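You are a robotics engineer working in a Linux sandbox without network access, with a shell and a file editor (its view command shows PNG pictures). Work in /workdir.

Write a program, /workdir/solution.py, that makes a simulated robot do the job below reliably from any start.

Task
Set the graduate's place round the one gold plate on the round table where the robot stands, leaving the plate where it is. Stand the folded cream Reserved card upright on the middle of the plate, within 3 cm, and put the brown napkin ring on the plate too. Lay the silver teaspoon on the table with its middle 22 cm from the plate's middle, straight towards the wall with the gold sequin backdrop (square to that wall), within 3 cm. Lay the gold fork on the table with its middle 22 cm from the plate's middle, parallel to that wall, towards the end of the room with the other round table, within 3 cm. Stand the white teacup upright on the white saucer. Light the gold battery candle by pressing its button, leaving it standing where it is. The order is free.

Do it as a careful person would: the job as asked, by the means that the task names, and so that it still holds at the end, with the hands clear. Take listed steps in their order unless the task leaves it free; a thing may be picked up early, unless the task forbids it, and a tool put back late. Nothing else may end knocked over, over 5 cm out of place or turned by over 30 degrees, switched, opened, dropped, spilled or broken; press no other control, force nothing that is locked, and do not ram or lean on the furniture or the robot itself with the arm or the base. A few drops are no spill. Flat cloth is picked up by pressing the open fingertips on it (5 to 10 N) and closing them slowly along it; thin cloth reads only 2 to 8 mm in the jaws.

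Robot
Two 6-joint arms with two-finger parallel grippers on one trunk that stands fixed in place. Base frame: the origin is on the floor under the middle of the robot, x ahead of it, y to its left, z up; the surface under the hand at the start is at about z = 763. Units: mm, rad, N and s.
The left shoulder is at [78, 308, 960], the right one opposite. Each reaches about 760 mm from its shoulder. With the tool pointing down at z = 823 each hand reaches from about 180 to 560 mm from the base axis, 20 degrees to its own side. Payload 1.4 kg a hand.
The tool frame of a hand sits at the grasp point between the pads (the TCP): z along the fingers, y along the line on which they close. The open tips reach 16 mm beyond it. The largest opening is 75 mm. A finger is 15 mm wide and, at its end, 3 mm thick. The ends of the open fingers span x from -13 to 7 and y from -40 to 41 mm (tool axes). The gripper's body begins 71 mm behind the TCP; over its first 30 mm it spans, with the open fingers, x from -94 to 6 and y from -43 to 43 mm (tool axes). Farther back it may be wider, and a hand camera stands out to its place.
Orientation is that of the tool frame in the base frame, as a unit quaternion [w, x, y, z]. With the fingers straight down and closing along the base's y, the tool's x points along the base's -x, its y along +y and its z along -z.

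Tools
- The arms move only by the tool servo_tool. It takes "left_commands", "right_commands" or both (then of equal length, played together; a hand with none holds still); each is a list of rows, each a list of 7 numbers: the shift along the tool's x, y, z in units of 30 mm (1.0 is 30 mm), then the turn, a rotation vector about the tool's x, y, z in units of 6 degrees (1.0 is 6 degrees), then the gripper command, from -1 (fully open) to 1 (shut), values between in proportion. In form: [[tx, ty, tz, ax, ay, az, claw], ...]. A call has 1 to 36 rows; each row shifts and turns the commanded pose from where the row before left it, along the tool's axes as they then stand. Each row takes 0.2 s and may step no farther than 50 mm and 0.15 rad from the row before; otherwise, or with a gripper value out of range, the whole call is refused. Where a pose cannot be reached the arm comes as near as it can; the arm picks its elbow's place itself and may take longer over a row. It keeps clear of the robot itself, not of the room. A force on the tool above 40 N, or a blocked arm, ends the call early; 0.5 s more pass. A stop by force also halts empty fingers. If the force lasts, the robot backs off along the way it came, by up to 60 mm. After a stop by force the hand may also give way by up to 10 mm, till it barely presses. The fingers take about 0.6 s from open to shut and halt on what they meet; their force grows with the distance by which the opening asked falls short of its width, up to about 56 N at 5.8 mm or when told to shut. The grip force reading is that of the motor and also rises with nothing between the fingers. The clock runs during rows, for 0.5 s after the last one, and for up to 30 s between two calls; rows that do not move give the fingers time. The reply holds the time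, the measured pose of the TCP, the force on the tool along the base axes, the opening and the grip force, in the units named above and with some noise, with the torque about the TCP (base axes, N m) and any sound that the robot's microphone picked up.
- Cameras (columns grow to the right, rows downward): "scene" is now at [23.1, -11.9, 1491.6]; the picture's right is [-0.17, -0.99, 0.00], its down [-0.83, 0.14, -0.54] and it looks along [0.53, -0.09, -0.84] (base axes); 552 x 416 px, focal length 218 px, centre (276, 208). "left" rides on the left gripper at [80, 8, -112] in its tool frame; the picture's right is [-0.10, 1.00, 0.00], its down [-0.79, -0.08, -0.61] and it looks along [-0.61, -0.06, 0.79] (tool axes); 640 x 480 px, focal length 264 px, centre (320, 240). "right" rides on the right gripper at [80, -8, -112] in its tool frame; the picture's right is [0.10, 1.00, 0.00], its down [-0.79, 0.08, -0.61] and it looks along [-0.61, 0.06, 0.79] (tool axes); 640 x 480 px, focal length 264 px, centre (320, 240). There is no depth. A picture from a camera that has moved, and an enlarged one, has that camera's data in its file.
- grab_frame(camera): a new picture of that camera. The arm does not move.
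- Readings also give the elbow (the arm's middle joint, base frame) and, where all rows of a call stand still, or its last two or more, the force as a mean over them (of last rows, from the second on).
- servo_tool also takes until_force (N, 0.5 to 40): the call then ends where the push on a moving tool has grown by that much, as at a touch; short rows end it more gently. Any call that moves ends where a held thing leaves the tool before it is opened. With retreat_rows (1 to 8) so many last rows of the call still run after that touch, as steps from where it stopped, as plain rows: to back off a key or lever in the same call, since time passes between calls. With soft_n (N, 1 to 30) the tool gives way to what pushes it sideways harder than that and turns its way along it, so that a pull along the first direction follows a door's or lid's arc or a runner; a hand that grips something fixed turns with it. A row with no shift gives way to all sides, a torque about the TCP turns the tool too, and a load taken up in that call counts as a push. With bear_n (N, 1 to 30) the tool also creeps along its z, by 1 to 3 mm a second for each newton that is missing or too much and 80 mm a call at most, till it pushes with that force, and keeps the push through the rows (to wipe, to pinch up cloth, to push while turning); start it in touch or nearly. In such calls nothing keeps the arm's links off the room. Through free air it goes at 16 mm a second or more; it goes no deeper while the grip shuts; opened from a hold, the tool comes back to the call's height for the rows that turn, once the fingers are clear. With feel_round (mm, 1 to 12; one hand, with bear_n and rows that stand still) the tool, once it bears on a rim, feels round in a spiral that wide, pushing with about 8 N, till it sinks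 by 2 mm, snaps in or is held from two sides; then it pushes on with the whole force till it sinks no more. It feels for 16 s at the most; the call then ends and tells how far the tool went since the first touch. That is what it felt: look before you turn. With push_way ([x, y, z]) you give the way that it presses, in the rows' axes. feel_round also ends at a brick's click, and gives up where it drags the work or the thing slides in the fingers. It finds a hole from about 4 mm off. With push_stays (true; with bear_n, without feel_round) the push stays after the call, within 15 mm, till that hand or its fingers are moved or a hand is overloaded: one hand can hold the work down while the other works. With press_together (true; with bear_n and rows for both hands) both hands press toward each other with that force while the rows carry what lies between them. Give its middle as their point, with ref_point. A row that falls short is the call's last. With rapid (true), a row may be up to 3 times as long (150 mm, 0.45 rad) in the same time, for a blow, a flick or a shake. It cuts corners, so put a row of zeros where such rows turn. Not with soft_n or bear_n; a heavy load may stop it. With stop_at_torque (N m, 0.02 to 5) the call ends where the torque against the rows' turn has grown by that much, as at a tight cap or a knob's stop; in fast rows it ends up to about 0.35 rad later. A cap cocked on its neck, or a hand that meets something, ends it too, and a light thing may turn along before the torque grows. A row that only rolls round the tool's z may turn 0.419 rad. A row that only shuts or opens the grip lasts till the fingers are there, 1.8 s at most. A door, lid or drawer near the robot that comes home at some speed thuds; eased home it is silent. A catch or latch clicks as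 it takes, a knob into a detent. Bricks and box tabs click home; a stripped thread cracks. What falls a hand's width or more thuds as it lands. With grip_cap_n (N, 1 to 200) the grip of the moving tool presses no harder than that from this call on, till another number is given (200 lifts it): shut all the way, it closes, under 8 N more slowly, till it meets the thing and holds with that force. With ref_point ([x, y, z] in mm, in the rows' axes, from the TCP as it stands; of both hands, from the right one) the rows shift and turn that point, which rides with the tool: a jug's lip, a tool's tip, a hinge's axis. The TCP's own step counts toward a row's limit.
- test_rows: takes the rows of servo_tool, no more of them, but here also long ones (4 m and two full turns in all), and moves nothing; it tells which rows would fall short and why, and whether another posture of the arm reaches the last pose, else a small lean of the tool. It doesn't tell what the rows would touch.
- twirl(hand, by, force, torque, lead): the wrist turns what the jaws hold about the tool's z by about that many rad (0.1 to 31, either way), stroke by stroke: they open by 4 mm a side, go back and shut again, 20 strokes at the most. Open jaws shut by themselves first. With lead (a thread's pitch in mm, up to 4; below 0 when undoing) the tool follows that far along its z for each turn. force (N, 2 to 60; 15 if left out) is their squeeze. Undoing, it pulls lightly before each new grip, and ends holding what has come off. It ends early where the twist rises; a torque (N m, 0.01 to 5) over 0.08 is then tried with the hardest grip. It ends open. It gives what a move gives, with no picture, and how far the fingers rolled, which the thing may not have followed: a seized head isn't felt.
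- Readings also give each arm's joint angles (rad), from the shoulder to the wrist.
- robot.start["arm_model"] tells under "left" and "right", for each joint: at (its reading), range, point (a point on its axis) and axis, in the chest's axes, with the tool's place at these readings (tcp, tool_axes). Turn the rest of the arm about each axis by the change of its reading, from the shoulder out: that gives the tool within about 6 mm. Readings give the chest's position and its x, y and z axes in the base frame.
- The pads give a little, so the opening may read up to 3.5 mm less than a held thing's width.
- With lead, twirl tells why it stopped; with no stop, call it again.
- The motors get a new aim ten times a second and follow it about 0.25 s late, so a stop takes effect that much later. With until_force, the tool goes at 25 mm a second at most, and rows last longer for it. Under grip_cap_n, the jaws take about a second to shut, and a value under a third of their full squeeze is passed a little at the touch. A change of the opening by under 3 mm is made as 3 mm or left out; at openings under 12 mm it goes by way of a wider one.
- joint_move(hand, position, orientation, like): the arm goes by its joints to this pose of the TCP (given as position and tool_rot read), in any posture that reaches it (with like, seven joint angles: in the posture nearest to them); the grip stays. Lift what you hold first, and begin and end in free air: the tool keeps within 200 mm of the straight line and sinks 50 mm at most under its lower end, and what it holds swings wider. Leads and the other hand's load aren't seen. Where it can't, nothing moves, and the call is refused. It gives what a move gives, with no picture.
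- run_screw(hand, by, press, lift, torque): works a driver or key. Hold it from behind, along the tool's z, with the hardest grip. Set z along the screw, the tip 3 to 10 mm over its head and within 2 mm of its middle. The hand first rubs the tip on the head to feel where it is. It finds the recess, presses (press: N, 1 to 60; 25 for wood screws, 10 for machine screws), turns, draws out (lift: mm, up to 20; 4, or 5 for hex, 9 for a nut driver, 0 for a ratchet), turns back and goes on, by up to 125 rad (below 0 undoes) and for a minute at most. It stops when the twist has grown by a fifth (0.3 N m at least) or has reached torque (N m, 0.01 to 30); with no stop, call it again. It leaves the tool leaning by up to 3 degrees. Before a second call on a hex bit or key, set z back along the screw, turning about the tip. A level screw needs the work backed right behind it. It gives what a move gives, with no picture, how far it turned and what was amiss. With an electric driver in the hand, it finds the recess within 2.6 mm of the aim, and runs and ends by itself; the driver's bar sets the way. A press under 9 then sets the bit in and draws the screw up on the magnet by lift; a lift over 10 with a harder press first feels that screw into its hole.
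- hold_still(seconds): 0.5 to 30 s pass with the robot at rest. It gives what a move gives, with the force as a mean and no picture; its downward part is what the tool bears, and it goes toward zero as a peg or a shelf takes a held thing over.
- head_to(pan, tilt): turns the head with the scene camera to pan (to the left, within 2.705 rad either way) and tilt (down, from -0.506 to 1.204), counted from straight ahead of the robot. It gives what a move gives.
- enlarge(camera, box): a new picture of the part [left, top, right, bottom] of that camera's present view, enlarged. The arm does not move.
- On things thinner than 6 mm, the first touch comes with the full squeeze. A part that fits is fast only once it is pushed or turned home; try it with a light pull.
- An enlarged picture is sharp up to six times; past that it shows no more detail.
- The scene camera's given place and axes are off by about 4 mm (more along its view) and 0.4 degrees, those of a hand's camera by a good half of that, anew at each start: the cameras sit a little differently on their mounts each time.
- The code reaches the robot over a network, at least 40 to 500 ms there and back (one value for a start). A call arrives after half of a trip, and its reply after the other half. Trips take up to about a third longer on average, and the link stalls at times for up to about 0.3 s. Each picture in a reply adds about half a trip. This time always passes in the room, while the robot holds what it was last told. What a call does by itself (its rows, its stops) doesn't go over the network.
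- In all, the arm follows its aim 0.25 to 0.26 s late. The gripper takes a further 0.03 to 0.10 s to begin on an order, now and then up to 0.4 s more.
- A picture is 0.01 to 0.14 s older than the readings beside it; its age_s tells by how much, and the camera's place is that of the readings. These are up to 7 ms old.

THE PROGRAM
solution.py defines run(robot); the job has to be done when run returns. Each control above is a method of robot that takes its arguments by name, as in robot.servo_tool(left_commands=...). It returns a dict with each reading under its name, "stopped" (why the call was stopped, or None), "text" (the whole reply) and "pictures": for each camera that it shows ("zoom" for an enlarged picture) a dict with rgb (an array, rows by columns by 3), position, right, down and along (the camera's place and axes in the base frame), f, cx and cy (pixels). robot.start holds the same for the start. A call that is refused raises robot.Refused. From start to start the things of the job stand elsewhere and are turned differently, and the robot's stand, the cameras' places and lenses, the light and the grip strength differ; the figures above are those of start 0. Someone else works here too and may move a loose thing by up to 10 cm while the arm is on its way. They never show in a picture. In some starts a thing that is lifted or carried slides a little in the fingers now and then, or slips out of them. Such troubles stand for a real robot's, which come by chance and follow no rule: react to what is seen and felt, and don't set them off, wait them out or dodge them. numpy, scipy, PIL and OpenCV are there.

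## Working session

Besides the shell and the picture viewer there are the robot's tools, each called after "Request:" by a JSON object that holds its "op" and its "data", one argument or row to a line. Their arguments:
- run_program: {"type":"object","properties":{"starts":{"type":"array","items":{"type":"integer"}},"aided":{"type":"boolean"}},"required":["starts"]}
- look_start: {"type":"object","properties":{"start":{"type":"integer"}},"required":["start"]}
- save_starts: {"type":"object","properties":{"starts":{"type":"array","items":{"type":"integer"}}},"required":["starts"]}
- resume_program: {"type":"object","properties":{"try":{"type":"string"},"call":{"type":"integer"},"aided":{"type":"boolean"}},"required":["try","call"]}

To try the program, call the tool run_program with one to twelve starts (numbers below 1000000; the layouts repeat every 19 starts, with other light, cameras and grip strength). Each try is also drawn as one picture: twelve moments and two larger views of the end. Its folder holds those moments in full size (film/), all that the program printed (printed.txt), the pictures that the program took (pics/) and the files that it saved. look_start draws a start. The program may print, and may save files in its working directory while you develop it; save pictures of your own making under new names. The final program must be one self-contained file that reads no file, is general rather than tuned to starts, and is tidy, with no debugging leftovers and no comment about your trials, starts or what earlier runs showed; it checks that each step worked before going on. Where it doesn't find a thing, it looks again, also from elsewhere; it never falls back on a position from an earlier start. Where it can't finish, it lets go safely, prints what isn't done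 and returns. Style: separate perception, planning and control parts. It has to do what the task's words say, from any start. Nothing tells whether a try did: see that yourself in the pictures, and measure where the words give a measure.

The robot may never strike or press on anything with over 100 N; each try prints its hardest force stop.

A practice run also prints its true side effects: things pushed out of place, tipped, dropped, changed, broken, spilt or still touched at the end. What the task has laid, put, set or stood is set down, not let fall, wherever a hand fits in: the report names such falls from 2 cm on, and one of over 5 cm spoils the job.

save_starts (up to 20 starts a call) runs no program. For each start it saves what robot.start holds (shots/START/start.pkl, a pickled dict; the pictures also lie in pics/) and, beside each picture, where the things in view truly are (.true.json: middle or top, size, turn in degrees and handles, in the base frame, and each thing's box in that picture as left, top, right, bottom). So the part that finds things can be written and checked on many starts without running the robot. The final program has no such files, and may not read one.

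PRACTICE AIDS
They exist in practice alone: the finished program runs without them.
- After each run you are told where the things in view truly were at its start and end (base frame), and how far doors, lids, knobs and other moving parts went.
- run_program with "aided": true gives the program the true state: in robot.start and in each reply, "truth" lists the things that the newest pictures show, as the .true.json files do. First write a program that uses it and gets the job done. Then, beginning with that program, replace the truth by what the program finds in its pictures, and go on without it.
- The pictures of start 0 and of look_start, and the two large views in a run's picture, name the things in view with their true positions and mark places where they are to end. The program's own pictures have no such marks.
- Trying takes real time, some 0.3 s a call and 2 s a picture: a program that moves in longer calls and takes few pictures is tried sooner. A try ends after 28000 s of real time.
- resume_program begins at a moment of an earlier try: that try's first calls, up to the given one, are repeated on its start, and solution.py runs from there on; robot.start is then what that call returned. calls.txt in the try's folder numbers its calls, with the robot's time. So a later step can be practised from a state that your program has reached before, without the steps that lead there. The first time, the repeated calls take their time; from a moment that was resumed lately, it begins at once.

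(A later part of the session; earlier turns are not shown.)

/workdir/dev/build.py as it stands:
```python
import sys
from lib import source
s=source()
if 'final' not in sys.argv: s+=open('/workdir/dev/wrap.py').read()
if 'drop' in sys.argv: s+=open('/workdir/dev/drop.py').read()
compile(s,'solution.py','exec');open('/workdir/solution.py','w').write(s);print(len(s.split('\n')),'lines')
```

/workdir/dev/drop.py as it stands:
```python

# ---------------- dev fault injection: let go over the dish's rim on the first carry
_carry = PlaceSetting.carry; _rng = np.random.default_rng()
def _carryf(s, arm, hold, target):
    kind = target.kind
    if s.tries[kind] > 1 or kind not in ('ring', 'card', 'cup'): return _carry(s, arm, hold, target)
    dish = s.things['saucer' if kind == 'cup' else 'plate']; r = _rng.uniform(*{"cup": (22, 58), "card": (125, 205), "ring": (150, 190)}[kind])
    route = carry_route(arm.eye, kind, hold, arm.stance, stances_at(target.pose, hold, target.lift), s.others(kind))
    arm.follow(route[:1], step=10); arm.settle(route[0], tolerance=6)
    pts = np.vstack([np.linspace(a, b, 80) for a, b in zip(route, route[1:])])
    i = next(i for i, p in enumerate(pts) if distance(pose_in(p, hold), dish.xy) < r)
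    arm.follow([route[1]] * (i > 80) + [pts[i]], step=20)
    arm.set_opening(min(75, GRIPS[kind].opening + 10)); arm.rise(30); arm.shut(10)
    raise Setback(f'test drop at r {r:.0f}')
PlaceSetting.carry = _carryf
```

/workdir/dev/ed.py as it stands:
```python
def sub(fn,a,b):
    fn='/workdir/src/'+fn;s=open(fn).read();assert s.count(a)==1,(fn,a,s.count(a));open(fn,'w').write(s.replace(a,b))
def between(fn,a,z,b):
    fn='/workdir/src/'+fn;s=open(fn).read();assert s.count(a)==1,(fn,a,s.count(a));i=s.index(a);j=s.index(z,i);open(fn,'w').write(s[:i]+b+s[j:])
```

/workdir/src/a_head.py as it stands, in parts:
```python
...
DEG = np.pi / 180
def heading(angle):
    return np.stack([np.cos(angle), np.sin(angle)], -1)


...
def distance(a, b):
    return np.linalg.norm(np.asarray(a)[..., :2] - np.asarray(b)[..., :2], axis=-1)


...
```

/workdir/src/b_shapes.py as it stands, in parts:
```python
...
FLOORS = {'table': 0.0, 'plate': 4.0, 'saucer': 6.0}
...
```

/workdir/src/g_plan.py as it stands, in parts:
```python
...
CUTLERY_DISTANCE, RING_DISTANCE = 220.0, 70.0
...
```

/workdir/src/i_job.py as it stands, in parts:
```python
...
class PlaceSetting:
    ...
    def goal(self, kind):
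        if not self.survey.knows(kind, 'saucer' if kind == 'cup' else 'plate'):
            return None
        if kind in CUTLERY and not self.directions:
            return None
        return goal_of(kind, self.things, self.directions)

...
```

```bash
cd /workdir; cat src/g_plan.py
```

```text
# ======================================================================== planning

@dataclass
class Grip:
    """How a kind of thing is held: where in its frame, the openings before and after, how hard and how wide."""
    point: tuple
    opening: float
    release: float
    force: float
    widths: tuple


GRIPS = {
    'card': Grip((0, 0, 36), 46, 36, 7, (1.5, 32)),
    'ring': Grip((0, 0, 11), 72, 57, 15, (22, 56)),
    'fork': Grip((-10, 0, 1.5), 36, 26, 40, (2.5, 20)),
    'spoon': Grip((-2, 0, 1.5), 36, 24, 40, (1.5, 16)),
    'cup': Grip((0, 40, 41), 36, 28, 30, (1.5, 20)),
}
CUTLERY_DISTANCE, RING_DISTANCE = 220.0, 70.0
GATE_DISTANCE, EDGEWARD = 225.0, 65.0
TRAVEL_HEIGHT, HOVER = TABLE + 175, 34.0
UP = np.array([0, 0, 1.0, 0, 0, 0])


@dataclass
class Goal:
    """Where a thing may go, what it then stands on, and how far off it may lie."""
    places: np.ndarray
    support: str
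    tolerance: float

    @property
    def lift(self):
        return FLOORS[self.support]


def goal_of(kind, things, directions):
    if kind == 'cup':
        return Goal(things['saucer'].xy[None], 'saucer', 18)
    plate = things['plate'].xy
    if kind == 'card':
        return Goal(plate[None], 'plate', 16)
    if kind == 'ring':
        return Goal(plate + RING_DISTANCE * heading(np.arange(0, 2 * np.pi, 20 * DEG)), 'plate', 18)
    to_wall, along_wall = directions
    return Goal(plate[None] + CUTLERY_DISTANCE * heading(to_wall if kind == 'spoon' else along_wall), 'table', 16)


def stances_at(poses, hold, lift):
    """The hand's stances for a hold (a stance in the thing's own frame) with the thing at the poses."""
    yaw = poses[..., 2]
    xy = poses[..., :2] + hold[0] * heading(yaw) + hold[1] * heading(yaw + np.pi / 2)
    return np.stack(np.broadcast_arrays(xy[..., 0], xy[..., 1], TABLE + lift + hold[2], wrapped(yaw + hold[3]),
                                        hold[4], hold[5]), -1)


def stance_on(thing, hold):
    """The hand's stance for a hold on the thing as it stands."""
    return np.r_[thing.placed(hold[:3]), wrapped(thing.pose[2] + hold[3]), hold[4:]]


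def pose_in(stance, hold):
    """The pose of a thing that is held in this way by a hand at this stance."""
    yaw = stance[3] - hold[3]
    return np.r_[stance[:2] - hold[0] * heading(yaw) - hold[1] * heading(yaw + np.pi / 2), yaw]


def holds_for(kind):
    """All the ways to hold this kind of thing."""
    x, y, z = GRIPS[kind].point
    holds = []
    for lean in np.arange(0, 61, 5) * DEG:
        ahead = 10 * np.sin(lean) - 7 * np.cos(lean)
        height = z + 7 * ramp(lean, 55 * DEG, 60 * DEG) * (kind == 'ring')  # keeps the camera off the table
        for yaw in np.arange(0, 2 * np.pi, 10 * DEG if kind in ('ring', 'cup') else np.pi):
            for side in (-1, 1) if y else (0,):
                pinch = [x, 0] + side * y * heading(yaw + np.pi / 2)
                if kind != 'cup' or abs(bearing(pinch)) > 65 * DEG:
                    holds.append([*(pinch + ahead * heading(yaw)), height, yaw, lean, -side * CUP_WALL_SLOPE])
    return np.array(holds)


@cache
def hand_points(opening):
    return densely(finger_parts(opening), 9), densely(WRIST_PARTS + CAMERA_PARTS, 22)


def clearance(points, obstacles):
    """The least distance from each set of points (..., n, 3) to the things."""
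    least = np.full(points.shape[:-2], np.inf)
    for thing in obstacles:
        offset = points[..., :2] - thing.xy
        along, across = abs(offset @ heading(thing.pose[2])), offset @ heading(thing.pose[2] + np.pi / 2)
        for half_length, radius, half_thickness, height in thing.shape.walls:
            beside = abs(np.hypot(np.maximum(along - half_length, 0), across) - radius) - half_thickness
            above = points[..., 2] - (TABLE + thing.lift + height)
            least = np.minimum(least, np.maximum(beside, above).min(-1))
    return least


def hand_clearance(stances, opening, obstacles):
    """The hand's least distance to the things; behind the fingers, also to the table and the robot's trunk."""
    fingers, body = map(Pose.of(stances).placed, hand_points(opening))
    from_trunk = np.maximum(body[..., 0] - 155, body[..., 2] - 895).min(-1)
    return np.min([clearance(fingers, obstacles) + 4, clearance(body, obstacles), from_trunk,
                   body[..., 2].min(-1) - TABLE], axis=0)


def load_points(kind, hold):
    """A held thing's points in the tool frame."""
    return (thing_points(kind) - hold[:3]) @ tool_axes(hold) + TIP


def reach_cost(margin):
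    return np.where(margin > 0.07, 5 * ramp(margin, 0.28, 0) ** 2, np.inf)


def room_cost(room):
    return np.where(room > 2, 4 * ramp(room, 28, 0) ** 2, np.inf)


def within_reach(model, stance):
    """The stance, leaning further or drawn in if the arm cannot take it as it is."""
    leans = np.arange(stance[4], max(stance[4], 50 * DEG) + 1e-6, 2 * DEG)
    options = np.tile(stance, (len(leans) + 30, 1))
    options[:, 4] = np.r_[leans, np.full(30, leans[-1])]
    options[len(leans):, :2] -= np.arange(4, 124, 4)[:, None] * heading(bearing(stance[:2] - model.foot))
    return options[np.minimum(model.margin(options), 0.16).argmax()]


def viewpoint(model, stance, opening, obstacles):
    """A stance well over the given one; set back if there is room, so that the camera sees what is below."""
    above = stance + 80 * UP
    behind = within_reach(model, above - np.r_[50 * np.tan(stance[4]) * heading(stance[3]), 0, 0, 0, 0])
    room = hand_clearance(np.linspace(behind, stance + HOVER * UP, 5), opening, obstacles).min()
    return behind if room > 20 else within_reach(model, above)


def overhead_route(model, start, end):
    """Stances for an empty hand: up, round the arm's foot above everything, and down."""
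    ends = np.array([start, end])
    ends[:, 2] = np.maximum(ends[:, 2], TRAVEL_HEIGHT)
    offsets = ends[:, :2] - model.foot
    ends[:, 0], ends[:, 1] = np.linalg.norm(offsets, axis=1), bearing(offsets)
    across = np.linspace(*ends, 2 + int(distance(start, end) / 60))
    across[:, :2] = model.foot + across[:, :1] * heading(across[:, 1])
    return [within_reach(model, stance) for stance in across] + [end]


def gate_offset(way, yaw):
    """From the end of the card's way, the place outside the plate from which it comes in lengthwise.

    Crossing the rim like that, it stays upright even if it is lost there.
    """
    length = np.minimum(np.linalg.norm(way, axis=-1), GATE_DISTANCE)
    return -np.copysign(length, dot(way, heading(yaw)))[..., None] * heading(yaw)


def waypoints(kind, start, end):
    """Stances that a route may pass, each with its cost; none lies far towards the table's near edge."""
    way = end - start
    sideways = np.r_[heading(bearing(way) + np.pi / 2), 0, 0, 0, 0]
    options = [(-3.0, end + np.r_[gate_offset(way[:2], end[3]), 0, 0, 0, 0])] if kind == 'card' else []
    options += [(0.0, start + 0.3 * way)]
    options += [(detour / 250, start + share * way + side * detour * sideways)
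                for detour in (30, 60, 100, 150) for side in (-1, 1) for share in (0.3, 0.7)]
    return [(cost, stance) for cost, stance in options if stance[0] > min(start[0], end[0]) - EDGEWARD]


def carry_route(model, kind, hold, start, end, obstacles):
    """The stances of the best route for a held thing, between points above the two stances, or None.

    A good route is low and leads round other things rather than over them.
    """
    loose = [thing for thing in obstacles if thing.kind not in FLOORS]
    least, best = np.inf, None
    for lift, risk in ((26, 0), (38, 0.6), (60, 4), (145, 8)):
        for cost, waypoint in waypoints(kind, start, end):
            cost += risk
            if cost >= least:
                continue
            route = np.array([start, waypoint, end])
            route[:, 2] = TABLE + lift + hold[2]
            samples = np.vstack([np.linspace(a, b, 3 + int(distance(a, b) / 25)) for a, b in zip(route, route[1:])])
            cost += reach_cost(model.margin(samples).min())
            if cost < least:
                load = Pose.of(samples).placed(load_points(kind, hold))
                cost += 2.5 * ramp(clearance(load * [1, 1, 0], loose).min(), 12, 0)
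                cost += room_cost(min(clearance(load, obstacles).min(),
                                      hand_clearance(samples, GRIPS[kind].widths[1], obstacles).min()))
            if cost < least:
                least, best = cost, route
    return best


@dataclass
class Plan:
    """How one arm takes a thing to the pose it is to have."""
    cost: float
    hold: np.ndarray
    pose: np.ndarray


def plan_move(model, thing, goal, obstacles):
    """The best way for this arm to move the thing to its goal, or None."""
    kind, grip = thing.kind, GRIPS[thing.kind]
    holds = holds_for(kind)
    picks = np.array([stance_on(thing, hold) for hold in holds])
    costs = reach_cost(model.margin(picks)) + abs(holds[:, 4] - 15 * DEG)
    usable = np.isfinite(costs)
    if not usable.any():
        return None
    costs[usable] += room_cost(hand_clearance(picks[usable], grip.opening, obstacles))
    around = [other for other in obstacles if other.kind != goal.support]
    poses = np.array([[*place, yaw] for place in goal.places for yaw in np.arange(0, 2 * np.pi, 10 * DEG)])
    pose_costs = room_cost(clearance(np.array([Thing(kind, pose, goal.lift).placed(thing_points(kind))
                                               for pose in poses]), around))
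    if kind == 'card':
        gates = gate_offset(poses[:, :2] - thing.xy, poses[:, 2])
        pose_costs += distance(poses[:, :2] + gates, thing.xy) / 150 + 3 * (gates[:, 0] < -EDGEWARD)
    plans = []
    for index in np.argsort(costs):
        if costs[index] >= min([plan.cost for plan in plans], default=np.inf):
            break
        places = stances_at(poses, holds[index], goal.lift)
        totals = pose_costs + reach_cost(model.margin(places)) + 0.3 * abs(places[:, 3] - picks[index, 3])
        few = np.argsort(totals)[:24]
        totals = totals[few] + room_cost(hand_clearance(places[few], grip.release, obstacles))
        plans.append(Plan(costs[index] + totals.min(), holds[index], poses[few[totals.argmin()]]))
    for plan in sorted(plans, key=lambda plan: plan.cost)[:4]:
        ends = stance_on(thing, plan.hold), stances_at(plan.pose, plan.hold, goal.lift)
        if np.isfinite(plan.cost) and carry_route(model, kind, plan.hold, *ends, obstacles) is not None:
            return plan
    return None


def button_stance(model, candle):
    """The fingertips on the candle's button, coming from the side away from the flame."""
    xy = candle.xy + (BUTTON_OFFSET + 1) * heading(candle.pose[2])
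    options = np.array([[*xy, TABLE + BUTTON_HEIGHT, yaw, lean, 0] for yaw in np.arange(-90, 91, 5) * DEG
                        for lean in np.arange(15, 51, 5) * DEG])
    from_flame = clearance(Pose.of(options).placed(hand_points(0)[0]), [Thing('flame', candle.pose)])
    costs = reach_cost(model.margin(options + 30 * UP)) + room_cost(2 * from_flame) + abs(options[:, 4] - 40 * DEG)
    return costs.min(), options[costs.argmin()]
```

```bash
cd /workdir; cat src/h_control.py src/i_job.py; cat dev/wrap.py dev/lib.py dev/ed.py
```

```text
# ======================================================================== control

class Setback(Exception):
    """A step did not go as planned; the table has to be looked over again."""


class Arm:
    """One arm, moved by stances.

    A soft joint only moves once its command leads it by its slack, counted from a rest lead that gravity
    shifts. The commands are given that lead, and the rest lead is learned from how each move comes out.
    """
    SLACK = np.array([0.25, 0.55, 0.5, 0.4, 0.3, 0.25]) * DEG

    def __init__(self, robot, hand):
        self.robot, self.hand = robot, hand
        self.linkage = Linkage(1 if hand == 'left' else -1)
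        self.eye = HandEye(self.linkage)
        self.parking = np.array([150, 550 * self.linkage.side, 985, 68 * DEG * self.linkage.side, 15 * DEG, 0])
        self.claw = -1.0
        self.note(robot.start)
        self.command, self.rest_lead = self.reading, np.zeros(6)
        self.eye.view(robot.start['pictures'][hand], self.reading, self.opening)

    def note(self, reply):
        self.reading, self.opening = Pose.read(reply, self.hand), reply[self.hand + '_grip_width']
        self.clicked = 'click' in reply['text']

    @property
    def stance(self):
        return self.eye.true_pose(self.reading).stance

    @property
    def lead(self):
        return self.linkage.angles(self.command) - self.linkage.angles(self.reading)

    def send(self, rows, **options):
        for first in range(0, len(rows), 36):
            try:
                reply = self.robot.servo_tool(**{self.hand + '_commands': rows[first:first + 36]}, **options)
                self.note(reply)
                trouble = reply['stopped']
            except self.robot.Refused as refusal:
                trouble = f'refused ({refusal})'
            if trouble:
                self.pause()
                self.command, self.rest_lead = self.reading, np.zeros(6)
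                raise Setback(f'the {self.hand} arm was stopped: {trouble}')

    def pause(self):
        self.note(self.robot.hold_still(seconds=0.5))

    def drive(self, commands):
        """Moves the command through the poses, one row each, or more where a step would be too long."""
        rows = []
        for command in commands:
            shift = (command.tcp - self.command.tcp) @ self.command.axes
            twist = Rotation.from_matrix(self.command.axes.T @ command.axes).as_rotvec()
            count = 1 + int(max(np.linalg.norm(shift) / 48, np.linalg.norm(twist) / 0.14))
            rows += [[*(shift @ turn(twist * index / count) / count / 30), *(twist / count / (6 * DEG)), self.claw]
                     for index in range(count)]
            self.command = command
        self.send(np.array(rows).tolist())

    def follow(self, stances, step=35):
        """Moves in straight lines through the stances, by at most `step` mm a row."""
        path = [self.stance]
        for stance in stances:
            change = abs(stance - path[-1])
            count = 1 + int(max(np.linalg.norm(change[:3]), 300 * np.linalg.norm(change[3:])) / step)
            path += list(np.linspace(path[-1], stance, count + 1)[1:])
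        angles = self.eye.angles_for(np.array(path))
        lead, commands = self.lead, []
        for before, after in zip(angles, angles[1:]):
            lead = np.clip(lead + 5 * (after - before), self.rest_lead - self.SLACK, self.rest_lead + self.SLACK)
            commands.append(self.linkage.chain(self.linkage.limited(after + lead))[0])
        self.drive(commands)
        moved = abs(self.linkage.angles(self.reading) - angles[0]) > 0.3 * DEG
        self.rest_lead = np.clip(self.rest_lead + 0.7 * moved * (self.lead - lead),
                                 self.lead - self.SLACK, self.lead + self.SLACK)

    def settle(self, stance, tolerance=3.0):
        for _ in range(3):
            if np.linalg.norm(self.stance[:3] - stance[:3]) < tolerance:
                break
            self.follow([stance], 12)

    def check_at(self, stance):
        miss = self.stance[:3] - stance[:3]
        if miss[2] > 9 or np.linalg.norm(miss) > 15:
            raise Setback(f'the {self.hand} hand did not get to its place')

    def travel(self, stance):
        self.follow(overhead_route(self.eye, self.stance, stance))

    def lower(self, stance, beyond=0.0, give=5.0):
        """Lowers the hand in short steps to `beyond` under the stance; True if it met something or clicked first.

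        A touch shows as steps that fall short by `give` in all; the command is then eased back to a light touch.
        """
        bottom, shortfall = stance[2] - beyond, 0.0
        for _ in range(16):
            height = self.stance[2]
            if height < bottom + 1:
                break
            if shortfall == 0:
                free_lead = self.rest_lead
            target = max(min(height - 4, stance[2] + 12), bottom)
            self.follow([stance + (target - stance[2]) * UP], step=8)
            shortfall = max(0.0, shortfall + self.stance[2] - target - 0.3 * (height - target))
            if self.clicked or shortfall > give + 6 * (self.stance[2] > stance[2] + 7):
                self.rest_lead = free_lead
                lead = np.clip(self.lead, free_lead - self.SLACK, free_lead + self.SLACK)
                self.drive([self.linkage.chain(self.linkage.limited(self.linkage.angles(self.reading) + lead))[0]])
                return True
        return False

    def rise(self, height):
        self.follow([self.stance + height * UP], step=15)

    def park(self):
        """Lifts the hand off its work and takes it out of the head camera's way."""
        if distance(self.stance, self.parking) > 50:
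            if self.stance[2] < TRAVEL_HEIGHT - 50:
                self.rise(40)
            self.travel(self.parking)

    def set_opening(self, opening, rows=1):
        claws = np.linspace(1 - self.opening / 37.5, 1 - opening / 37.5, rows + 1)[1:]
        self.claw = claws[-1]
        self.send([[0] * 6 + [float(np.clip(claw, -1, 1))] for claw in [*claws, claws[-1]]])

    def release(self, grip):
        self.set_opening(np.clip(self.opening + 12, grip.release, 75), rows=4)

    def holds(self, grip):
        return self.claw == 1 and grip.widths[0] < self.opening < grip.widths[1]

    def shut(self, force):
        self.claw = 1.0
        self.send([[0] * 6 + [1.0]] * 5, grip_cap_n=force)

    def view(self, held_points=None):
        self.pause()
        picture = self.robot.grab_frame(camera=self.hand)['pictures'][self.hand]
        return self.eye.view(picture, self.reading, self.opening, held_points)

    def sag(self, kind, hold):
        """How far the held thing has slid down in the fingers."""
        view, stance = self.view(), self.stance
        camera = view.camera.moved(self.eye.error(self.reading), self.reading.tip)
        return sag_of(view, camera, Thing(kind, pose_in(stance, hold), stance[2] - hold[2] - TABLE))

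    def look(self, things, held_points=None):
        """Corrects the hand's error by its camera; returns the things that it sees."""
        view = self.view(held_points)
        return self.eye.observe(view, self.reading, things)


# ======================================================================== the job

class PlaceSetting:
    """The job. The table is surveyed after every step, and the next step is the first that is still to do."""
    TRIES = 6

    def __init__(self, robot):
        self.arms = [Arm(robot, hand) for hand in ('right', 'left')]
        self.survey = Survey(robot)
        self.things = self.survey.things
        self.directions = None
        self.uncalibrated = list(self.arms)
        self.lit = False
        self.tries = Counter()
        self.missed_at = {}
        self.not_set_down = set()

    def others(self, kind):
        return [thing for thing in self.things.values() if thing.kind != kind]

    def landmarks(self, but=None):
        return [thing for thing in self.others(but) if thing.score and not thing.lift]

    def goal(self, kind):
        if not self.survey.knows(kind, 'saucer' if kind == 'cup' else 'plate'):
            return None
        if kind in CUTLERY and not self.directions:
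            return None
        return goal_of(kind, self.things, self.directions)

    def in_place(self, kind):
        goal = self.goal(kind)
        if goal is None or kind in self.not_set_down:
            return False
        return distance(goal.places, self.things[kind].xy).min() < goal.tolerance

    def undone(self):
        return [kind for kind in PORTABLE if not self.in_place(kind)] + ['candle'] * (not self.lit)

    def best_plan(self, kind):
        """The better of the two arms' plans for the thing, as (arm, plan), or None."""
        plans = [(arm, plan_move(arm.eye, self.things[kind], self.goal(kind), self.others(kind))) for arm in self.arms]
        return min((option for option in plans if option[1]), key=lambda option: option[1].cost, default=None)

    def steps(self):
        """The steps that are still to do and can be done now, as (name, action), the most urgent first."""
        if self.survey.knows('plate'):
            for arm in self.uncalibrated:
                yield arm.hand, partial(self.calibrate, arm)
        for kind in self.undone():
            if kind == 'candle' and self.survey.knows(kind):
                yield kind, self.press_button
            elif kind in PORTABLE and self.goal(kind):
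                option = self.best_plan(kind)
                if option:
                    yield kind, partial(self.move, kind, *option)

    def calibrate(self, arm):
        """Lets the arm learn its error from two looks at the plate."""
        plate = self.things['plate'].xy
        yaw = bearing(plate - arm.eye.foot)
        for back, height, lean in ((90, 200, 8), (20, 150, 25)):
            arm.travel(within_reach(arm.eye, np.r_[plate - back * heading(yaw), TABLE + height, yaw, lean * DEG, 0]))
            seen = arm.look(self.landmarks())
        if 'plate' not in seen:
            raise Setback(f'the {arm.hand} hand does not see the plate')
        self.uncalibrated.remove(arm)

    def sight(self, arm, kind, held_points=None):
        """Looks at the thing with the hand's camera; returns how far that moves it relative to the hand.

        A thing that has been moved calls for a new survey. So does one that is not seen, unless the
        last survey has already found it unmoved after such a miss.
        """
        thing = self.things[kind]
        before = thing.xy - arm.stance[:2]
        seen = arm.look(self.landmarks(but=kind) + [thing], held_points).get(kind)
        self.things[kind] = seen or thing
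        if seen and distance(seen.xy, thing.xy) > 15:
            seen.score = 0
            raise Setback(f'the {kind} has been moved')
        if not seen and distance(thing.xy, self.missed_at.get(kind, (0, 0))) > 15:
            self.missed_at[kind], thing.score = thing.xy, 0
            raise Setback(f'the {kind} is not where it was')
        return distance(before, self.things[kind].xy - arm.stance[:2])

    def home_in(self, arm, kind, stance_for):
        """Brings the hand just over its stance on the thing, looking on the way down; returns that stance."""
        arm.travel(viewpoint(arm.eye, stance_for(self.things[kind]), round(arm.opening), self.others(kind)))
        self.sight(arm, kind)
        for _ in range(3):
            arm.follow([stance_for(self.things[kind]) + HOVER * UP], step=15)
            if self.sight(arm, kind) < 6:
                break
        stance = stance_for(self.things[kind])
        arm.settle(stance + HOVER * UP, tolerance=8)
        arm.check_at(stance + HOVER * UP)
        return stance

    def check_grip(self, arm, kind):
        if not arm.holds(GRIPS[kind]):
            raise Setback(f'the {kind} is not in the grip')

    def pick(self, arm, kind, hold):
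        arm.set_opening(GRIPS[kind].opening)
        stance = self.home_in(arm, kind, lambda thing: stance_on(thing, hold))
        self.things[kind].score = 0
        arm.lower(stance, beyond=10 if kind in CUTLERY else 0)
        arm.check_at(stance)
        arm.shut(GRIPS[kind].force)
        self.check_grip(arm, kind)
        self.not_set_down.add(kind)

    def carry(self, arm, hold, target):
        """Takes the held thing to just above the target; one that has slid is lifted higher to clear a dish's rim."""
        kind = target.kind
        stance = stance_on(target, hold)
        route = carry_route(arm.eye, kind, hold, arm.stance, stance, self.others(kind))
        if route is None:
            raise Setback(f'there is no way for the {kind}')
        arm.follow(route[:1], step=10)
        arm.settle(route[0], tolerance=6)
        self.check_grip(arm, kind)
        if kind not in CUTLERY:
            arm.follow(route[1:2], step=20)
            route += 1.4 * arm.sag(kind, hold) * UP
            self.check_grip(arm, kind)
        arm.follow(route[1:], step=20)
        self.check_grip(arm, kind)

    def set_down(self, arm, hold, target):
        stance = stance_on(target, hold)
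        arm.follow([stance + 22 * UP], step=10)
        self.check_grip(arm, target.kind)
        arm.lower(stance, beyond=5)
        self.not_set_down.discard(target.kind)

    def deliver(self, arm, hold, target):
        """Carries the held thing to the target and sets it down there, after a last look at the place."""
        load = load_points(target.kind, hold)
        self.carry(arm, hold, target)
        if target.kind == 'cup':
            self.sight(arm, 'saucer', load)
            target = target.at([*self.things['saucer'].xy, target.pose[2]])
        else:
            arm.look(self.landmarks(), load)
        self.set_down(arm, hold, target)

    def put_back(self, arm, hold, origin):
        """Returns the held thing to where it was taken or, failing that, lowers it where it is."""
        try:
            self.carry(arm, hold, origin)
        except Setback:
            origin = self.survey.standing_at(origin.kind, pose_in(arm.stance, hold))
        if arm.holds(GRIPS[origin.kind]):
            self.set_down(arm, hold, origin)

    def move(self, kind, arm, plan):
        target = Thing(kind, plan.pose, self.goal(kind).lift)
        try:
            self.pick(arm, kind, plan.hold)
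            self.deliver(arm, plan.hold, target)
        except Setback:
            if arm.holds(GRIPS[kind]):
                self.put_back(arm, plan.hold, self.things[kind])
            raise
        finally:
            if arm.claw == 1:
                self.things[kind] = self.survey.standing_at(kind, pose_in(arm.stance, plan.hold))
                arm.release(GRIPS[kind])

    def press_button(self):
        options = [(*button_stance(arm.eye, self.things['candle']), arm) for arm in self.arms]
        cost, stance, arm = min(options, key=lambda option: option[0])
        if not np.isfinite(cost):
            raise Setback('the candle is out of reach')
        offset = stance - np.r_[self.things['candle'].xy, 0, 0, 0, 0]
        arm.set_opening(0)
        stance = self.home_in(arm, 'candle', lambda candle: offset + np.r_[candle.xy, 0, 0, 0, 0])
        arm.lower(stance, beyond=10, give=14)

    @staticmethod
    def attempt(action):
        try:
            action()
        except Setback as setback:
            print(f'Setback: {setback}.')
            return False
        return True

    def take_stock(self):
        """Takes the hands clear and looks the room and the table over."""
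        for arm in self.arms:
            for _ in range(3):
                if self.attempt(arm.park):
                    break
        self.directions = self.directions or self.survey.room()
        self.survey.update()
        self.lit = self.survey.knows('candle') and self.survey.candle_is_lit()

    def run(self):
        self.take_stock()
        while self.undone() and self.tries['search'] < 3:
            name, action = next((step for step in self.steps() if self.tries[step[0]] < self.TRIES), ('search', None))
            self.tries[name] += 1
            if action:
                self.attempt(action)
            self.take_stock()
        print('Not done: ' + ', '.join(self.undone()) + '.' if self.undone() else 'The place is set.')


def run(robot):
    PlaceSetting(robot).run()


# ---------------- dev logging wrapper
import pickle as _pk, traceback as _tb, time as _time
np.set_printoptions(precision=1, suppress=True, linewidth=220)
_log = open('log.txt', 'w'); _recs = []; _pics = {}; _S = np.array([1, 1, 1, 1 / DEG, 1 / DEG, 1 / DEG]); _E = _S[::-1]
def _say(*a): print(*a, file=_log, flush=True)
class _Robot:
    def __init__(s, r): s.r = r; s.Refused = r.Refused; s.start = r.start; s.n = 0; s.last = r.start
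    def __getattr__(s, name):
        def f(**k):
            out = getattr(s.r, name)(**k); s.n += 1; s.last = out
            for c, pic in out.get('pictures', {}).items(): _pics[s.n] = {k: v for k, v in pic.items() if k != 'rgb'} | {'png': cv2.imencode('.png', pic['rgb'])[1]}
            if name == 'servo_tool':
                odd = [l for l in out['text'].split('\n') if not l.startswith(('time_s', 'left_', 'right_', 'chest', 'head pan', 'left joints allow', 'right joints allow', 'heard', 'stops so far'))]
                if odd: _say('   TEXT', s.n, odd)
            if out.get('stopped'): _say('   STOP', s.n, out['stopped'])
            for line in out['text'].split('\n'):
                if 'sound' in line.lower() or 'heard' in line.lower(): _say('   SOUND', s.n, line)
            return out
        return f
def _hook(cls, name, after):
    orig = getattr(cls, name)
    def f(self, *a, **k):
        r = orig(self, *a, **k); after(self, r, *a, **k); return r
    setattr(cls, name, f)
def _follow(s, r, st, step=35): _say(f'    {s.robot.n} {s.hand[0]} at', (s.stance * _S).round(), 'miss', (s.stance - st[-1])[:3], 'lead', s.lead[:4] / DEG, 'm %.2f w %.1f' % (s.eye.margin(s.stance), s.opening))
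_hook(Arm, 'follow', _follow)
_hook(Arm, 'shut', lambda s, r, f: _say(f'    {s.robot.n} shut w {s.opening}', s.robot.last[s.hand + '_grasp_force'], s.stance * _S))
_hook(Arm, 'set_opening', lambda s, r, *a, **k: _say(f'    {s.robot.n} open w {s.opening}'))
_hook(Arm, 'lower', lambda s, r, st, *a, **k: _say(f'   lower -> {r}', (s.stance - st)[:3]))
_hook(Arm, 'sag', lambda s, r, *a: _say(f'   sag {s.robot.n} {r}'))
_look = Arm.look
def _lookf(s, things, held_points=None, *a, **k):
    things = list(things); e0 = s.eye.error(s.reading); seen = _look(s, things, held_points, *a, **k); e1 = s.eye.error(s.reading)
    old = {t.kind: t for t in things}
    _say(f'   look {s.robot.n} innov', (e1 - e0) * _E, ' '.join(f'{k}:{t.score:.2f}{t.xy - old[k].xy}' for k, t in seen.items()))
    _recs.append(dict(n=s.robot.n, hand=s.hand, tip=s.reading.tip, axes=s.reading.axes, e0=e0, e1=e1, opening=s.opening, held=held_points, mount=np.median(s.eye.mounts, 0) if s.eye.mounts else np.zeros(3),
                      things=[(t.kind, t.pose, t.lift) for t in things], seen=[(t.kind, t.pose, t.lift) for t in seen.values()]))
    return seen
Arm.look = _lookf
_hook(Survey, 'confirmed', lambda s, r, c: _say(f'   confirm {s.robot.n} {c.kind} {c.score:.2f}', c.xy, '->', r and (round(r.score, 2), r.pose * _S[1:4])))
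_hook(Survey, 'update', lambda s, r, *a, **k: _say(f'SURVEY {s.robot.n}', ' '.join(f'{k}{(t.pose * _S[1:4]).round().astype(int)}{t.score:.2f}' for k, t in s.things.items())))
_move = PlaceSetting.move
def _movef(s, kind, arm, plan): _say('MOVE', arm.hand, kind, 'cost %.1f' % plan.cost, plan.hold * _S, plan.pose * _S[1:4]); return _move(s, kind, arm, plan)
PlaceSetting.move = _movef
_is_lit = is_lit
def is_lit(view, candle):
    _say('   glow %.2f' % np.median(sample(view.light, view.camera.project(candle.placed(block((-2, 0, 2), (-2, 0, 2), (106, 110, 114)))), -1))); return _is_lit(view, candle)
_hook(Survey, 'candle_is_lit', lambda s, r: _say('LIT', s.robot.n, r))
_init = Setback.__init__
def _sb(s, *a): _say('SETBACK', *a); _init(s, *a)
Setback.__init__ = _sb
_run = run
def run(robot):
    t = _time.time()
    try: _run(_Robot(robot))
    except Exception: _say(_tb.format_exc()); print('CRASH', _tb.format_exc()[-600:])
    finally: _pk.dump((_recs, _pics), open('looks.pkl', 'wb')); _say('real %.0f s' % (_time.time() - t))

_otb = other_table_bearing
def other_table_bearing(views, axis, radius=750.0):
    r = _otb(views, axis, radius); _say('   other table', len(views), r and round(r / DEG)); return r
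import glob,sys,pickle,time,os
def source(upto='z'):
    return ''.join(open(f).read() for f in sorted(glob.glob('/workdir/src/[a-z]_*.py')) if os.path.basename(f)[0]<=upto)
def sub(fn,a,b):
    fn='/workdir/src/'+fn;s=open(fn).read();assert s.count(a)==1,(fn,a,s.count(a));open(fn,'w').write(s.replace(a,b))
def between(fn,a,z,b):
    fn='/workdir/src/'+fn;s=open(fn).read();assert s.count(a)==1,(fn,a,s.count(a));i=s.index(a);j=s.index(z,i);open(fn,'w').write(s[:i]+b+s[j:])
```

```bash
cd /workdir/dev; cat summ.py; python3 summ.py 025 | head -60; ls ../runs/025_start65; cat t_plan3.py
```

```text
import sys,glob,re
for d in sorted(glob.glob(f'/workdir/runs/{sys.argv[1]}_start*')):
    L=open(d+'/log.txt').read().split('\n');out=[];cur=''
    for l in L:
        if l.startswith('MOVE'): cur=l.split()[2];out.append(f'| {l.split()[1][0]}.{cur} c{l.split()[4]}')
        elif 'lower ->' in l: v=re.findall(r'-?[\d.]+',l.split('[')[1]);out.append(('T' if 'True' in l else 'f')+f'{float(v[2]):+.0f}')
        elif l.startswith('   sag'): out.append('s'+l.split()[2])
        elif ' shut w' in l: out.append('w'+l.split()[3])
        elif l.startswith('SETBACK'): out.append('<<'+l[8:60]+'>>')
        elif 'SOUND' in l: out.append(l.split('heard:')[-1].strip())
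        elif 'TEXT' in l and 'stopped in row' not in l: out.append('{'+l.strip()[5:160]+'}')
        elif 'Traceback' in l: out.append('CRASH')
    S=[l for l in L if l.startswith('SURVEY')];g=[float(l.split()[1]) for l in L if 'glow' in l]
    sc=lambda l:' '.join(re.findall(r'\](\d\.\d\d)',l))
    print(d.split('/')[-1],' '.join(out),'\n     first',sc(S[0]),'last',sc(S[-1]),'glow',min(g),max(g[:-1] or [0]),g[-1],L[-2])
025_start65 | r.card c0.5 f-0 w17.0 s2 T-3 | l.ring c0.7 f-0 w45.1 s0 T-4 | l.fork c0.4 T+1 w9.0 T-1 | r.spoon c0.1 T-4 w5.4 T-3 | r.cup c0.3 f-0 w4.8 s2 T+1 click T-1 
     first 0.75 0.85 0.83 0.90 0.89 0.53 0.67 0.59 last 0.75 0.48 0.43 0.83 0.60 0.63 0.51 0.49 glow -0.22 -0.21 0.3 real 374 s
025_start66 | r.card c0.9 f+1 w16.3 s0 T-1 | l.ring c0.4 f+0 w45.2 s2 T-1 | l.fork c0.4 T+1 w8.8 T-1 | r.spoon c0.1 T-3 w5.4 T-3 | r.cup c0.0 f+1 w4.1 s10 T+2 click T+0 
     first 0.80 0.85 0.73 0.88 0.89 0.71 0.66 0.57 last 0.80 0.46 0.56 0.90 0.54 0.63 0.48 0.52 glow -0.21 -0.2 0.44 real 375 s
025_start67 | r.card c1.0 f+1 w13.4 s6 T+3 | l.ring c1.6 f-1 w45.1 s0 T-3 | l.fork c0.4 T+1 w9.0 T+1 | r.spoon c0.2 T-2 w5.3 T-2 | r.cup c0.4 f-1 w4.8 s0 T+1 click T+1 
     first 0.80 0.84 0.81 0.89 0.90 0.71 0.69 0.54 last 0.80 0.54 0.25 0.92 0.61 0.66 0.56 0.49 glow -0.2 -0.19 0.35 real 371 s
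025_start68 | l.card c1.3 f-1 w17.0 s0 T-3 | l.ring c0.8 f+1 w44.4 s0 T+0 | l.fork c0.5 T+0 w8.8 T-0 | r.spoon c0.2 T-2 w5.2 T-2 | r.cup c0.3 f+0 w4.6 s6 T+4 click T+1 
     first 0.70 0.81 0.73 0.85 0.84 0.67 0.72 0.51 last 0.70 0.52 0.40 0.91 0.56 0.67 0.54 0.58 glow -0.21 -0.2 0.4 real 363 s
025_start69 | r.card c0.4 f-1 w16.4 s0 f-4 | l.ring c0.7 <<the ring is not where it was>> | l.ring c0.7 f-2 w45.0 s0 f-5 | l.fork c0.4 T-1 w9.1 T-1 | r.spoon c0.1 T-3 w5.2 T-3 | r.cup c0.0 f-3 w4.7 s2 T+0 click T+1 
     first 0.70 0.84 0.77 0.90 0.87 0.71 0.67 0.57 last 0.70 0.47 0.55 0.85 0.50 0.63 0.53 0.58 glow -0.19 -0.18 0.41 real 443 s
025_start70 | r.card c0.9 <<the card is not where it was>> | r.card c0.7 f-2 w16.9 s0 T-3 | l.ring c1.2 f-2 w45.2 s0 T-3 | l.fork c0.6 T-1 w8.8 T+1 | r.spoon c0.1 T-2 w4.9 T-4 | r.cup c0.6 f-1 w4.5 s0 T+2 click T-0 
     first 0.59 0.83 0.72 0.88 0.86 0.73 0.65 0.60 last 0.59 0.46 0.21 0.89 0.60 0.67 0.46 0.57 glow -0.2 -0.18 0.39 real 410 s
025_start71 | r.card c1.3 f-1 w17.8 s0 T-3 | l.ring c1.4 f+1 w44.4 s2 T+4 | l.fork c0.7 T-1 w8.9 T+10 | r.spoon c0.1 T-4 w5.5 T-3 | r.cup c0.4 f-3 w4.8 s2 T+9 click T+0 
     first 0.73 0.84 0.85 0.88 0.89 0.72 0.69 0.58 last 0.73 0.53 0.28 0.92 0.63 0.62 0.48 0.59 glow -0.2 -0.19 0.42 real 437 s
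025_start72 | l.card c1.7 f+1 w14.2 s0 T+2 | l.ring c2.2 f-1 w44.3 s0 f-4 | l.fork c0.5 T+0 w8.6 T+1 | r.spoon c0.2 T-1 w5.0 T-2 | r.cup c0.0 f-2 w4.5 s6 T+3 click T+0 
     first 0.78 0.84 0.78 0.88 0.89 0.71 0.67 0.58 last 0.78 0.49 0.50 0.88 0.60 0.71 0.52 0.57 glow -0.19 -0.18 0.36 real 379 s
025_start73 | l.card c1.7 f+0 w18.7 s0 f-4 | l.ring c0.7 f-3 w44.9 s0 f-7 | l.fork c0.4 T+1 w8.7 T-1 | r.spoon c0.1 T-4 w5.4 T-2 | r.cup c0.0 f-1 w3.9 s0 T+1 click T-0 
     first 0.71 0.84 0.77 0.88 0.89 0.71 0.71 0.60 last 0.71 0.51 0.53 0.91 0.60 0.64 0.51 0.53 glow -0.21 -0.2 0.32 real 379 s
025_start74 | r.card c0.8 f-2 w18.0 s0 f-4 | l.ring c1.2 f-3 w44.4 s0 f-4 | l.fork c0.4 T-0 w9.2 T-0 | r.spoon c1.2 T-5 w5.4 T-2 | r.cup c0.0 f+0 w4.1 s4 T+3 click T+1 
     first 0.72 0.83 0.78 0.87 0.88 0.71 0.67 0.57 last 0.72 0.49 0.54 0.89 0.59 0.62 0.48 0.58 glow -0.2 -0.18 0.4 real 383 s
025_start75 | r.card c1.4 f+1 w14.1 s0 T+1 | l.ring c0.6 f-0 w45.2 s2 T-2 | l.fork c0.4 T+4 w8.4 T-0 | r.spoon c0.1 T-1 w5.3 f-4 | r.cup c0.2 f+1 w3.4 s4 T+0 click T-1 
     first 0.80 0.85 0.85 0.89 0.90 0.69 0.61 0.60 last 0.80 0.47 0.22 0.93 0.55 0.68 0.50 0.46 glow -0.22 -0.21 0.41 real 354 s
025_start76 | l.card c1.7 f-0 w15.4 s0 T+0 | l.ring c3.6 f+0 w45.1 s0 f-5 | l.fork c0.5 T-0 w8.8 T+0 | r.spoon c0.2 T-2 w5.3 T+9 | r.cup c0.2 f-2 w3.5 s2 T-1 click T-0 
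     first 0.78 0.83 0.84 0.87 0.87 0.71 0.68 0.63 last 0.78 0.48 0.52 0.92 0.60 0.69 0.51 0.60 glow -0.19 -0.18 0.36 real 365 s
calls.txt
film
film.png
log.txt
looks.pkl
pics
printed.txt
solution.py
from lib import *
exec(source('g'))
from truth import poses
np.set_printoptions(precision=0,suppress=True,linewidth=220)
K={"L":HandEye(Linkage(1)),"R":HandEye(Linkage(-1))}
for s in range(19):
    P=poses(s)
    if 'saucer' not in P:P['saucer']=np.array([660,-500,0.])
    T={k:Thing(k,v) for k,v in P.items()};out=f'{s:2}'
    for kind in('card','ring'):
        t0=time.time();g=goal_of(kind,T,(-45*DEG,45*DEG));obs=[t for k,t in T.items() if k!=kind]
        pl={h:plan_move(k,T[kind],g,obs) for h,k in K.items()};pl={h:p for h,p in pl.items() if p}
        if not pl:out+=' NONE';continue
        h=min(pl,key=lambda h:pl[h].cost);p=pl[h];k=K[h]
        a,b=stances_at(T[kind].pose,p.hold,0),stances_at(p.pose,p.hold,g.lift)
        r=carry_route(k,kind,p.hold,a,b,obs);pc=T['plate'].xy
        out+=f' | {kind} {h} '+'/'.join(f'{q.cost:.1f}' for q in pl.values())+f' lean {a[4]/DEG:.0f} yaw {a[3]/DEG:.0f}>{b[3]/DEG:.0f} m {k.margin(a):.2f} {k.margin(r[1]):.2f} {k.margin(b):.2f} lift {r[0,2]-p.hold[2]-TABLE:.0f} via {distance(r[1],pc):.0f}@{bearing(r[1,:2]-pc)/DEG:.0f}'
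        if kind=='ring': out+=f' to @{bearing(b[:2]-pc)/DEG:.0f} room {hand_clearance(b,57,obs[1:]):.0f}'
        T[kind]=Thing(kind,p.pose,g.lift)
    print(out)
```

```bash
cd /workdir/dev; cp -r ../src src_025; python3 - <<'E'
from ed import *
between('g_plan.py','@dataclass\nclass Goal:','def stances_at','''@dataclass
class Goal:
    """A thing is to stand on its support, `radius` from a centre, give or take the tolerance."""
    centre: np.ndarray
    support: str
    tolerance: float
    radius: float = 0.0

    @property
    def lift(self):
        return FLOORS[self.support]

    @property
    def places(self):
        return self.centre + self.radius * heading(np.arange(18 if self.radius else 1) * 20 * DEG)

    def is_met(self, thing):
        return abs(distance(thing.xy, self.centre) - self.radius) < self.tolerance


def goal_of(kind, things, directions):
    if kind == 'cup':
        return Goal(things['saucer'].xy, 'saucer', 18)
    plate = things['plate'].xy
    if kind == 'card':
        return Goal(plate, 'plate', 16)
    if kind == 'ring':
        return Goal(plate, 'plate', 15, RING_DISTANCE)
    to_wall, along_wall = directions
    return Goal(plate + CUTLERY_DISTANCE * heading(to_wall if kind == 'spoon' else along_wall), 'table', 16)


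''')
sub('g_plan.py','220.0, 70.0','220.0, 66.0')
sub('i_job.py','''        if goal is None or kind in self.not_set_down:
            return False
        return distance(goal.places, self.things[kind].xy).min() < goal.tolerance
''','''        return goal is not None and kind not in self.not_set_down and goal.is_met(self.things[kind])
''')
E
python3 t_plan3.py
```

```text
 0 | card L 1.6/2.6 lean 45 yaw 0>-110 m 0.45 0.15 0.27 lift 38 via 223@70 | ring L 3.8 lean 55 yaw -3>-10 m 0.17 0.21 0.39 lift 38 via 200@92 to @159 room 16
 1 | card R 1.4/0.8 lean 30 yaw 0>60 m 0.29 0.38 0.25 lift 38 via 224@60 | ring L 1.0 lean 35 yaw -37>-40 m 0.28 0.35 0.48 lift 38 via 174@88 to @140 room 24
 2 | card R 1.4/0.9 lean 40 yaw 0>60 m 0.29 0.36 0.26 lift 38 via 226@60 | ring L 0.8 lean 25 yaw -17>-20 m 0.25 0.48 0.40 lift 38 via 135@91 to @160 room 29
 3 | card R 1.2/0.7 lean 25 yaw 0>70 m 0.28 0.37 0.29 lift 38 via 223@70 | ring L 1.4 lean 35 yaw -26>-40 m 0.26 0.35 0.48 lift 38 via 175@87 to @140 room 24
 4 | card R 1.5/1.4 lean 50 yaw 0>50 m 0.21 0.32 0.25 lift 38 via 228@50 | ring L 1.1 lean 40 yaw -33>-30 m 0.27 0.37 0.40 lift 38 via 144@84 to @140 room 31
 5 | card R 1.8/1.2 lean 35 yaw 0>60 m 0.26 0.40 0.27 lift 38 via 225@60 | ring L 1.2 lean 40 yaw -20>-20 m 0.27 0.41 0.36 lift 38 via 168@92 to @160 room 23
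 6 | card L 1.7/2.0 lean 40 yaw 0>-110 m 0.40 0.32 0.27 lift 38 via 224@70 | ring L 0.7 lean 25 yaw -19>-20 m 0.25 0.41 0.40 lift 38 via 165@99 to @160 room 31
 7 | card R 1.1/0.8 lean 35 yaw 0>70 m 0.29 0.34 0.31 lift 38 via 225@70 | ring L 0.8 lean 30 yaw -15>-20 m 0.29 0.39 0.44 lift 38 via 157@97 to @160 room 31
 8 | card R 1.1/0.5 lean 15 yaw 0>70 m 0.25 0.24 0.33 lift 38 via 221@70 | ring L 1.1/7.3 lean 25 yaw -46>-40 m 0.32 0.45 0.42 lift 38 via 159@88 to @140 room 23
 9 | card R 1.4/0.9 lean 30 yaw 0>60 m 0.28 0.38 0.25 lift 38 via 224@60 | ring L 0.7 lean 20 yaw -39>-40 m 0.25 0.49 0.37 lift 38 via 164@88 to @140 room 25
10 | card R 1.1/1.0 lean 50 yaw 0>70 m 0.28 0.36 0.31 lift 38 via 228@70 | ring L 1.6 lean 50 yaw -3>-20 m 0.22 0.23 0.38 lift 38 via 191@95 to @160 room 30
11 | card L 1.3/1.5 lean 45 yaw 0>-110 m 0.43 0.15 0.27 lift 38 via 223@70 | ring L 1.2 lean 45 yaw -18>-20 m 0.30 0.31 0.41 lift 38 via 152@92 to @160 room 37
12 | card R 1.1/0.5 lean 15 yaw 0>70 m 0.25 0.24 0.33 lift 38 via 221@70 | ring L 1.1/2.1 lean 15 yaw -27>-30 m 0.21 0.47 0.26 lift 38 via 149@102 to @159 room 21
13 | card R 2.0/1.0 lean 35 yaw 0>50 m 0.25 0.37 0.25 lift 38 via 225@50 | ring L 1.3/8.2 lean 50 yaw -32>-40 m 0.29 0.40 0.46 lift 38 via 144@77 to @140 room 30
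14 | card R 1.7/1.4 lean 50 yaw 0>70 m 0.29 0.45 0.30 lift 38 via 228@70 | ring L 1.4 lean 50 yaw -17>-20 m 0.24 0.31 0.48 lift 38 via 180@97 to @160 room 30
15 | card L 1.7/5.1 lean 35 yaw 0>10 m 0.32 0.33 0.24 lift 38 via 193@51 | ring L 2.1 lean 50 yaw 16>-60 m 0.22 0.46 0.36 lift 38 via 332@53 to @99 room 27
16 | card L 1.7/2.0 lean 40 yaw 0>-110 m 0.44 0.32 0.27 lift 38 via 224@70 | ring L 1.1 lean 35 yaw -11>-10 m 0.23 0.38 0.45 lift 38 via 158@92 to @160 room 23
17 | card R 1.5/0.9 lean 35 yaw 0>50 m 0.23 0.28 0.27 lift 38 via 225@50 | ring L 1.4 lean 50 yaw -42>-40 m 0.25 0.32 0.34 lift 38 via 146@75 to @140 room 30
18 | card R 1.6/1.4 lean 45 yaw 0>60 m 0.23 0.41 0.23 lift 38 via 227@60 | ring L 1.0/7.9 lean 30 yaw -22>-20 m 0.24 0.41 0.44 lift 38 via 148@96 to @160 room 29
```

```bash
cd /workdir/dev; python3 build.py
```

```text
1618 lines
```

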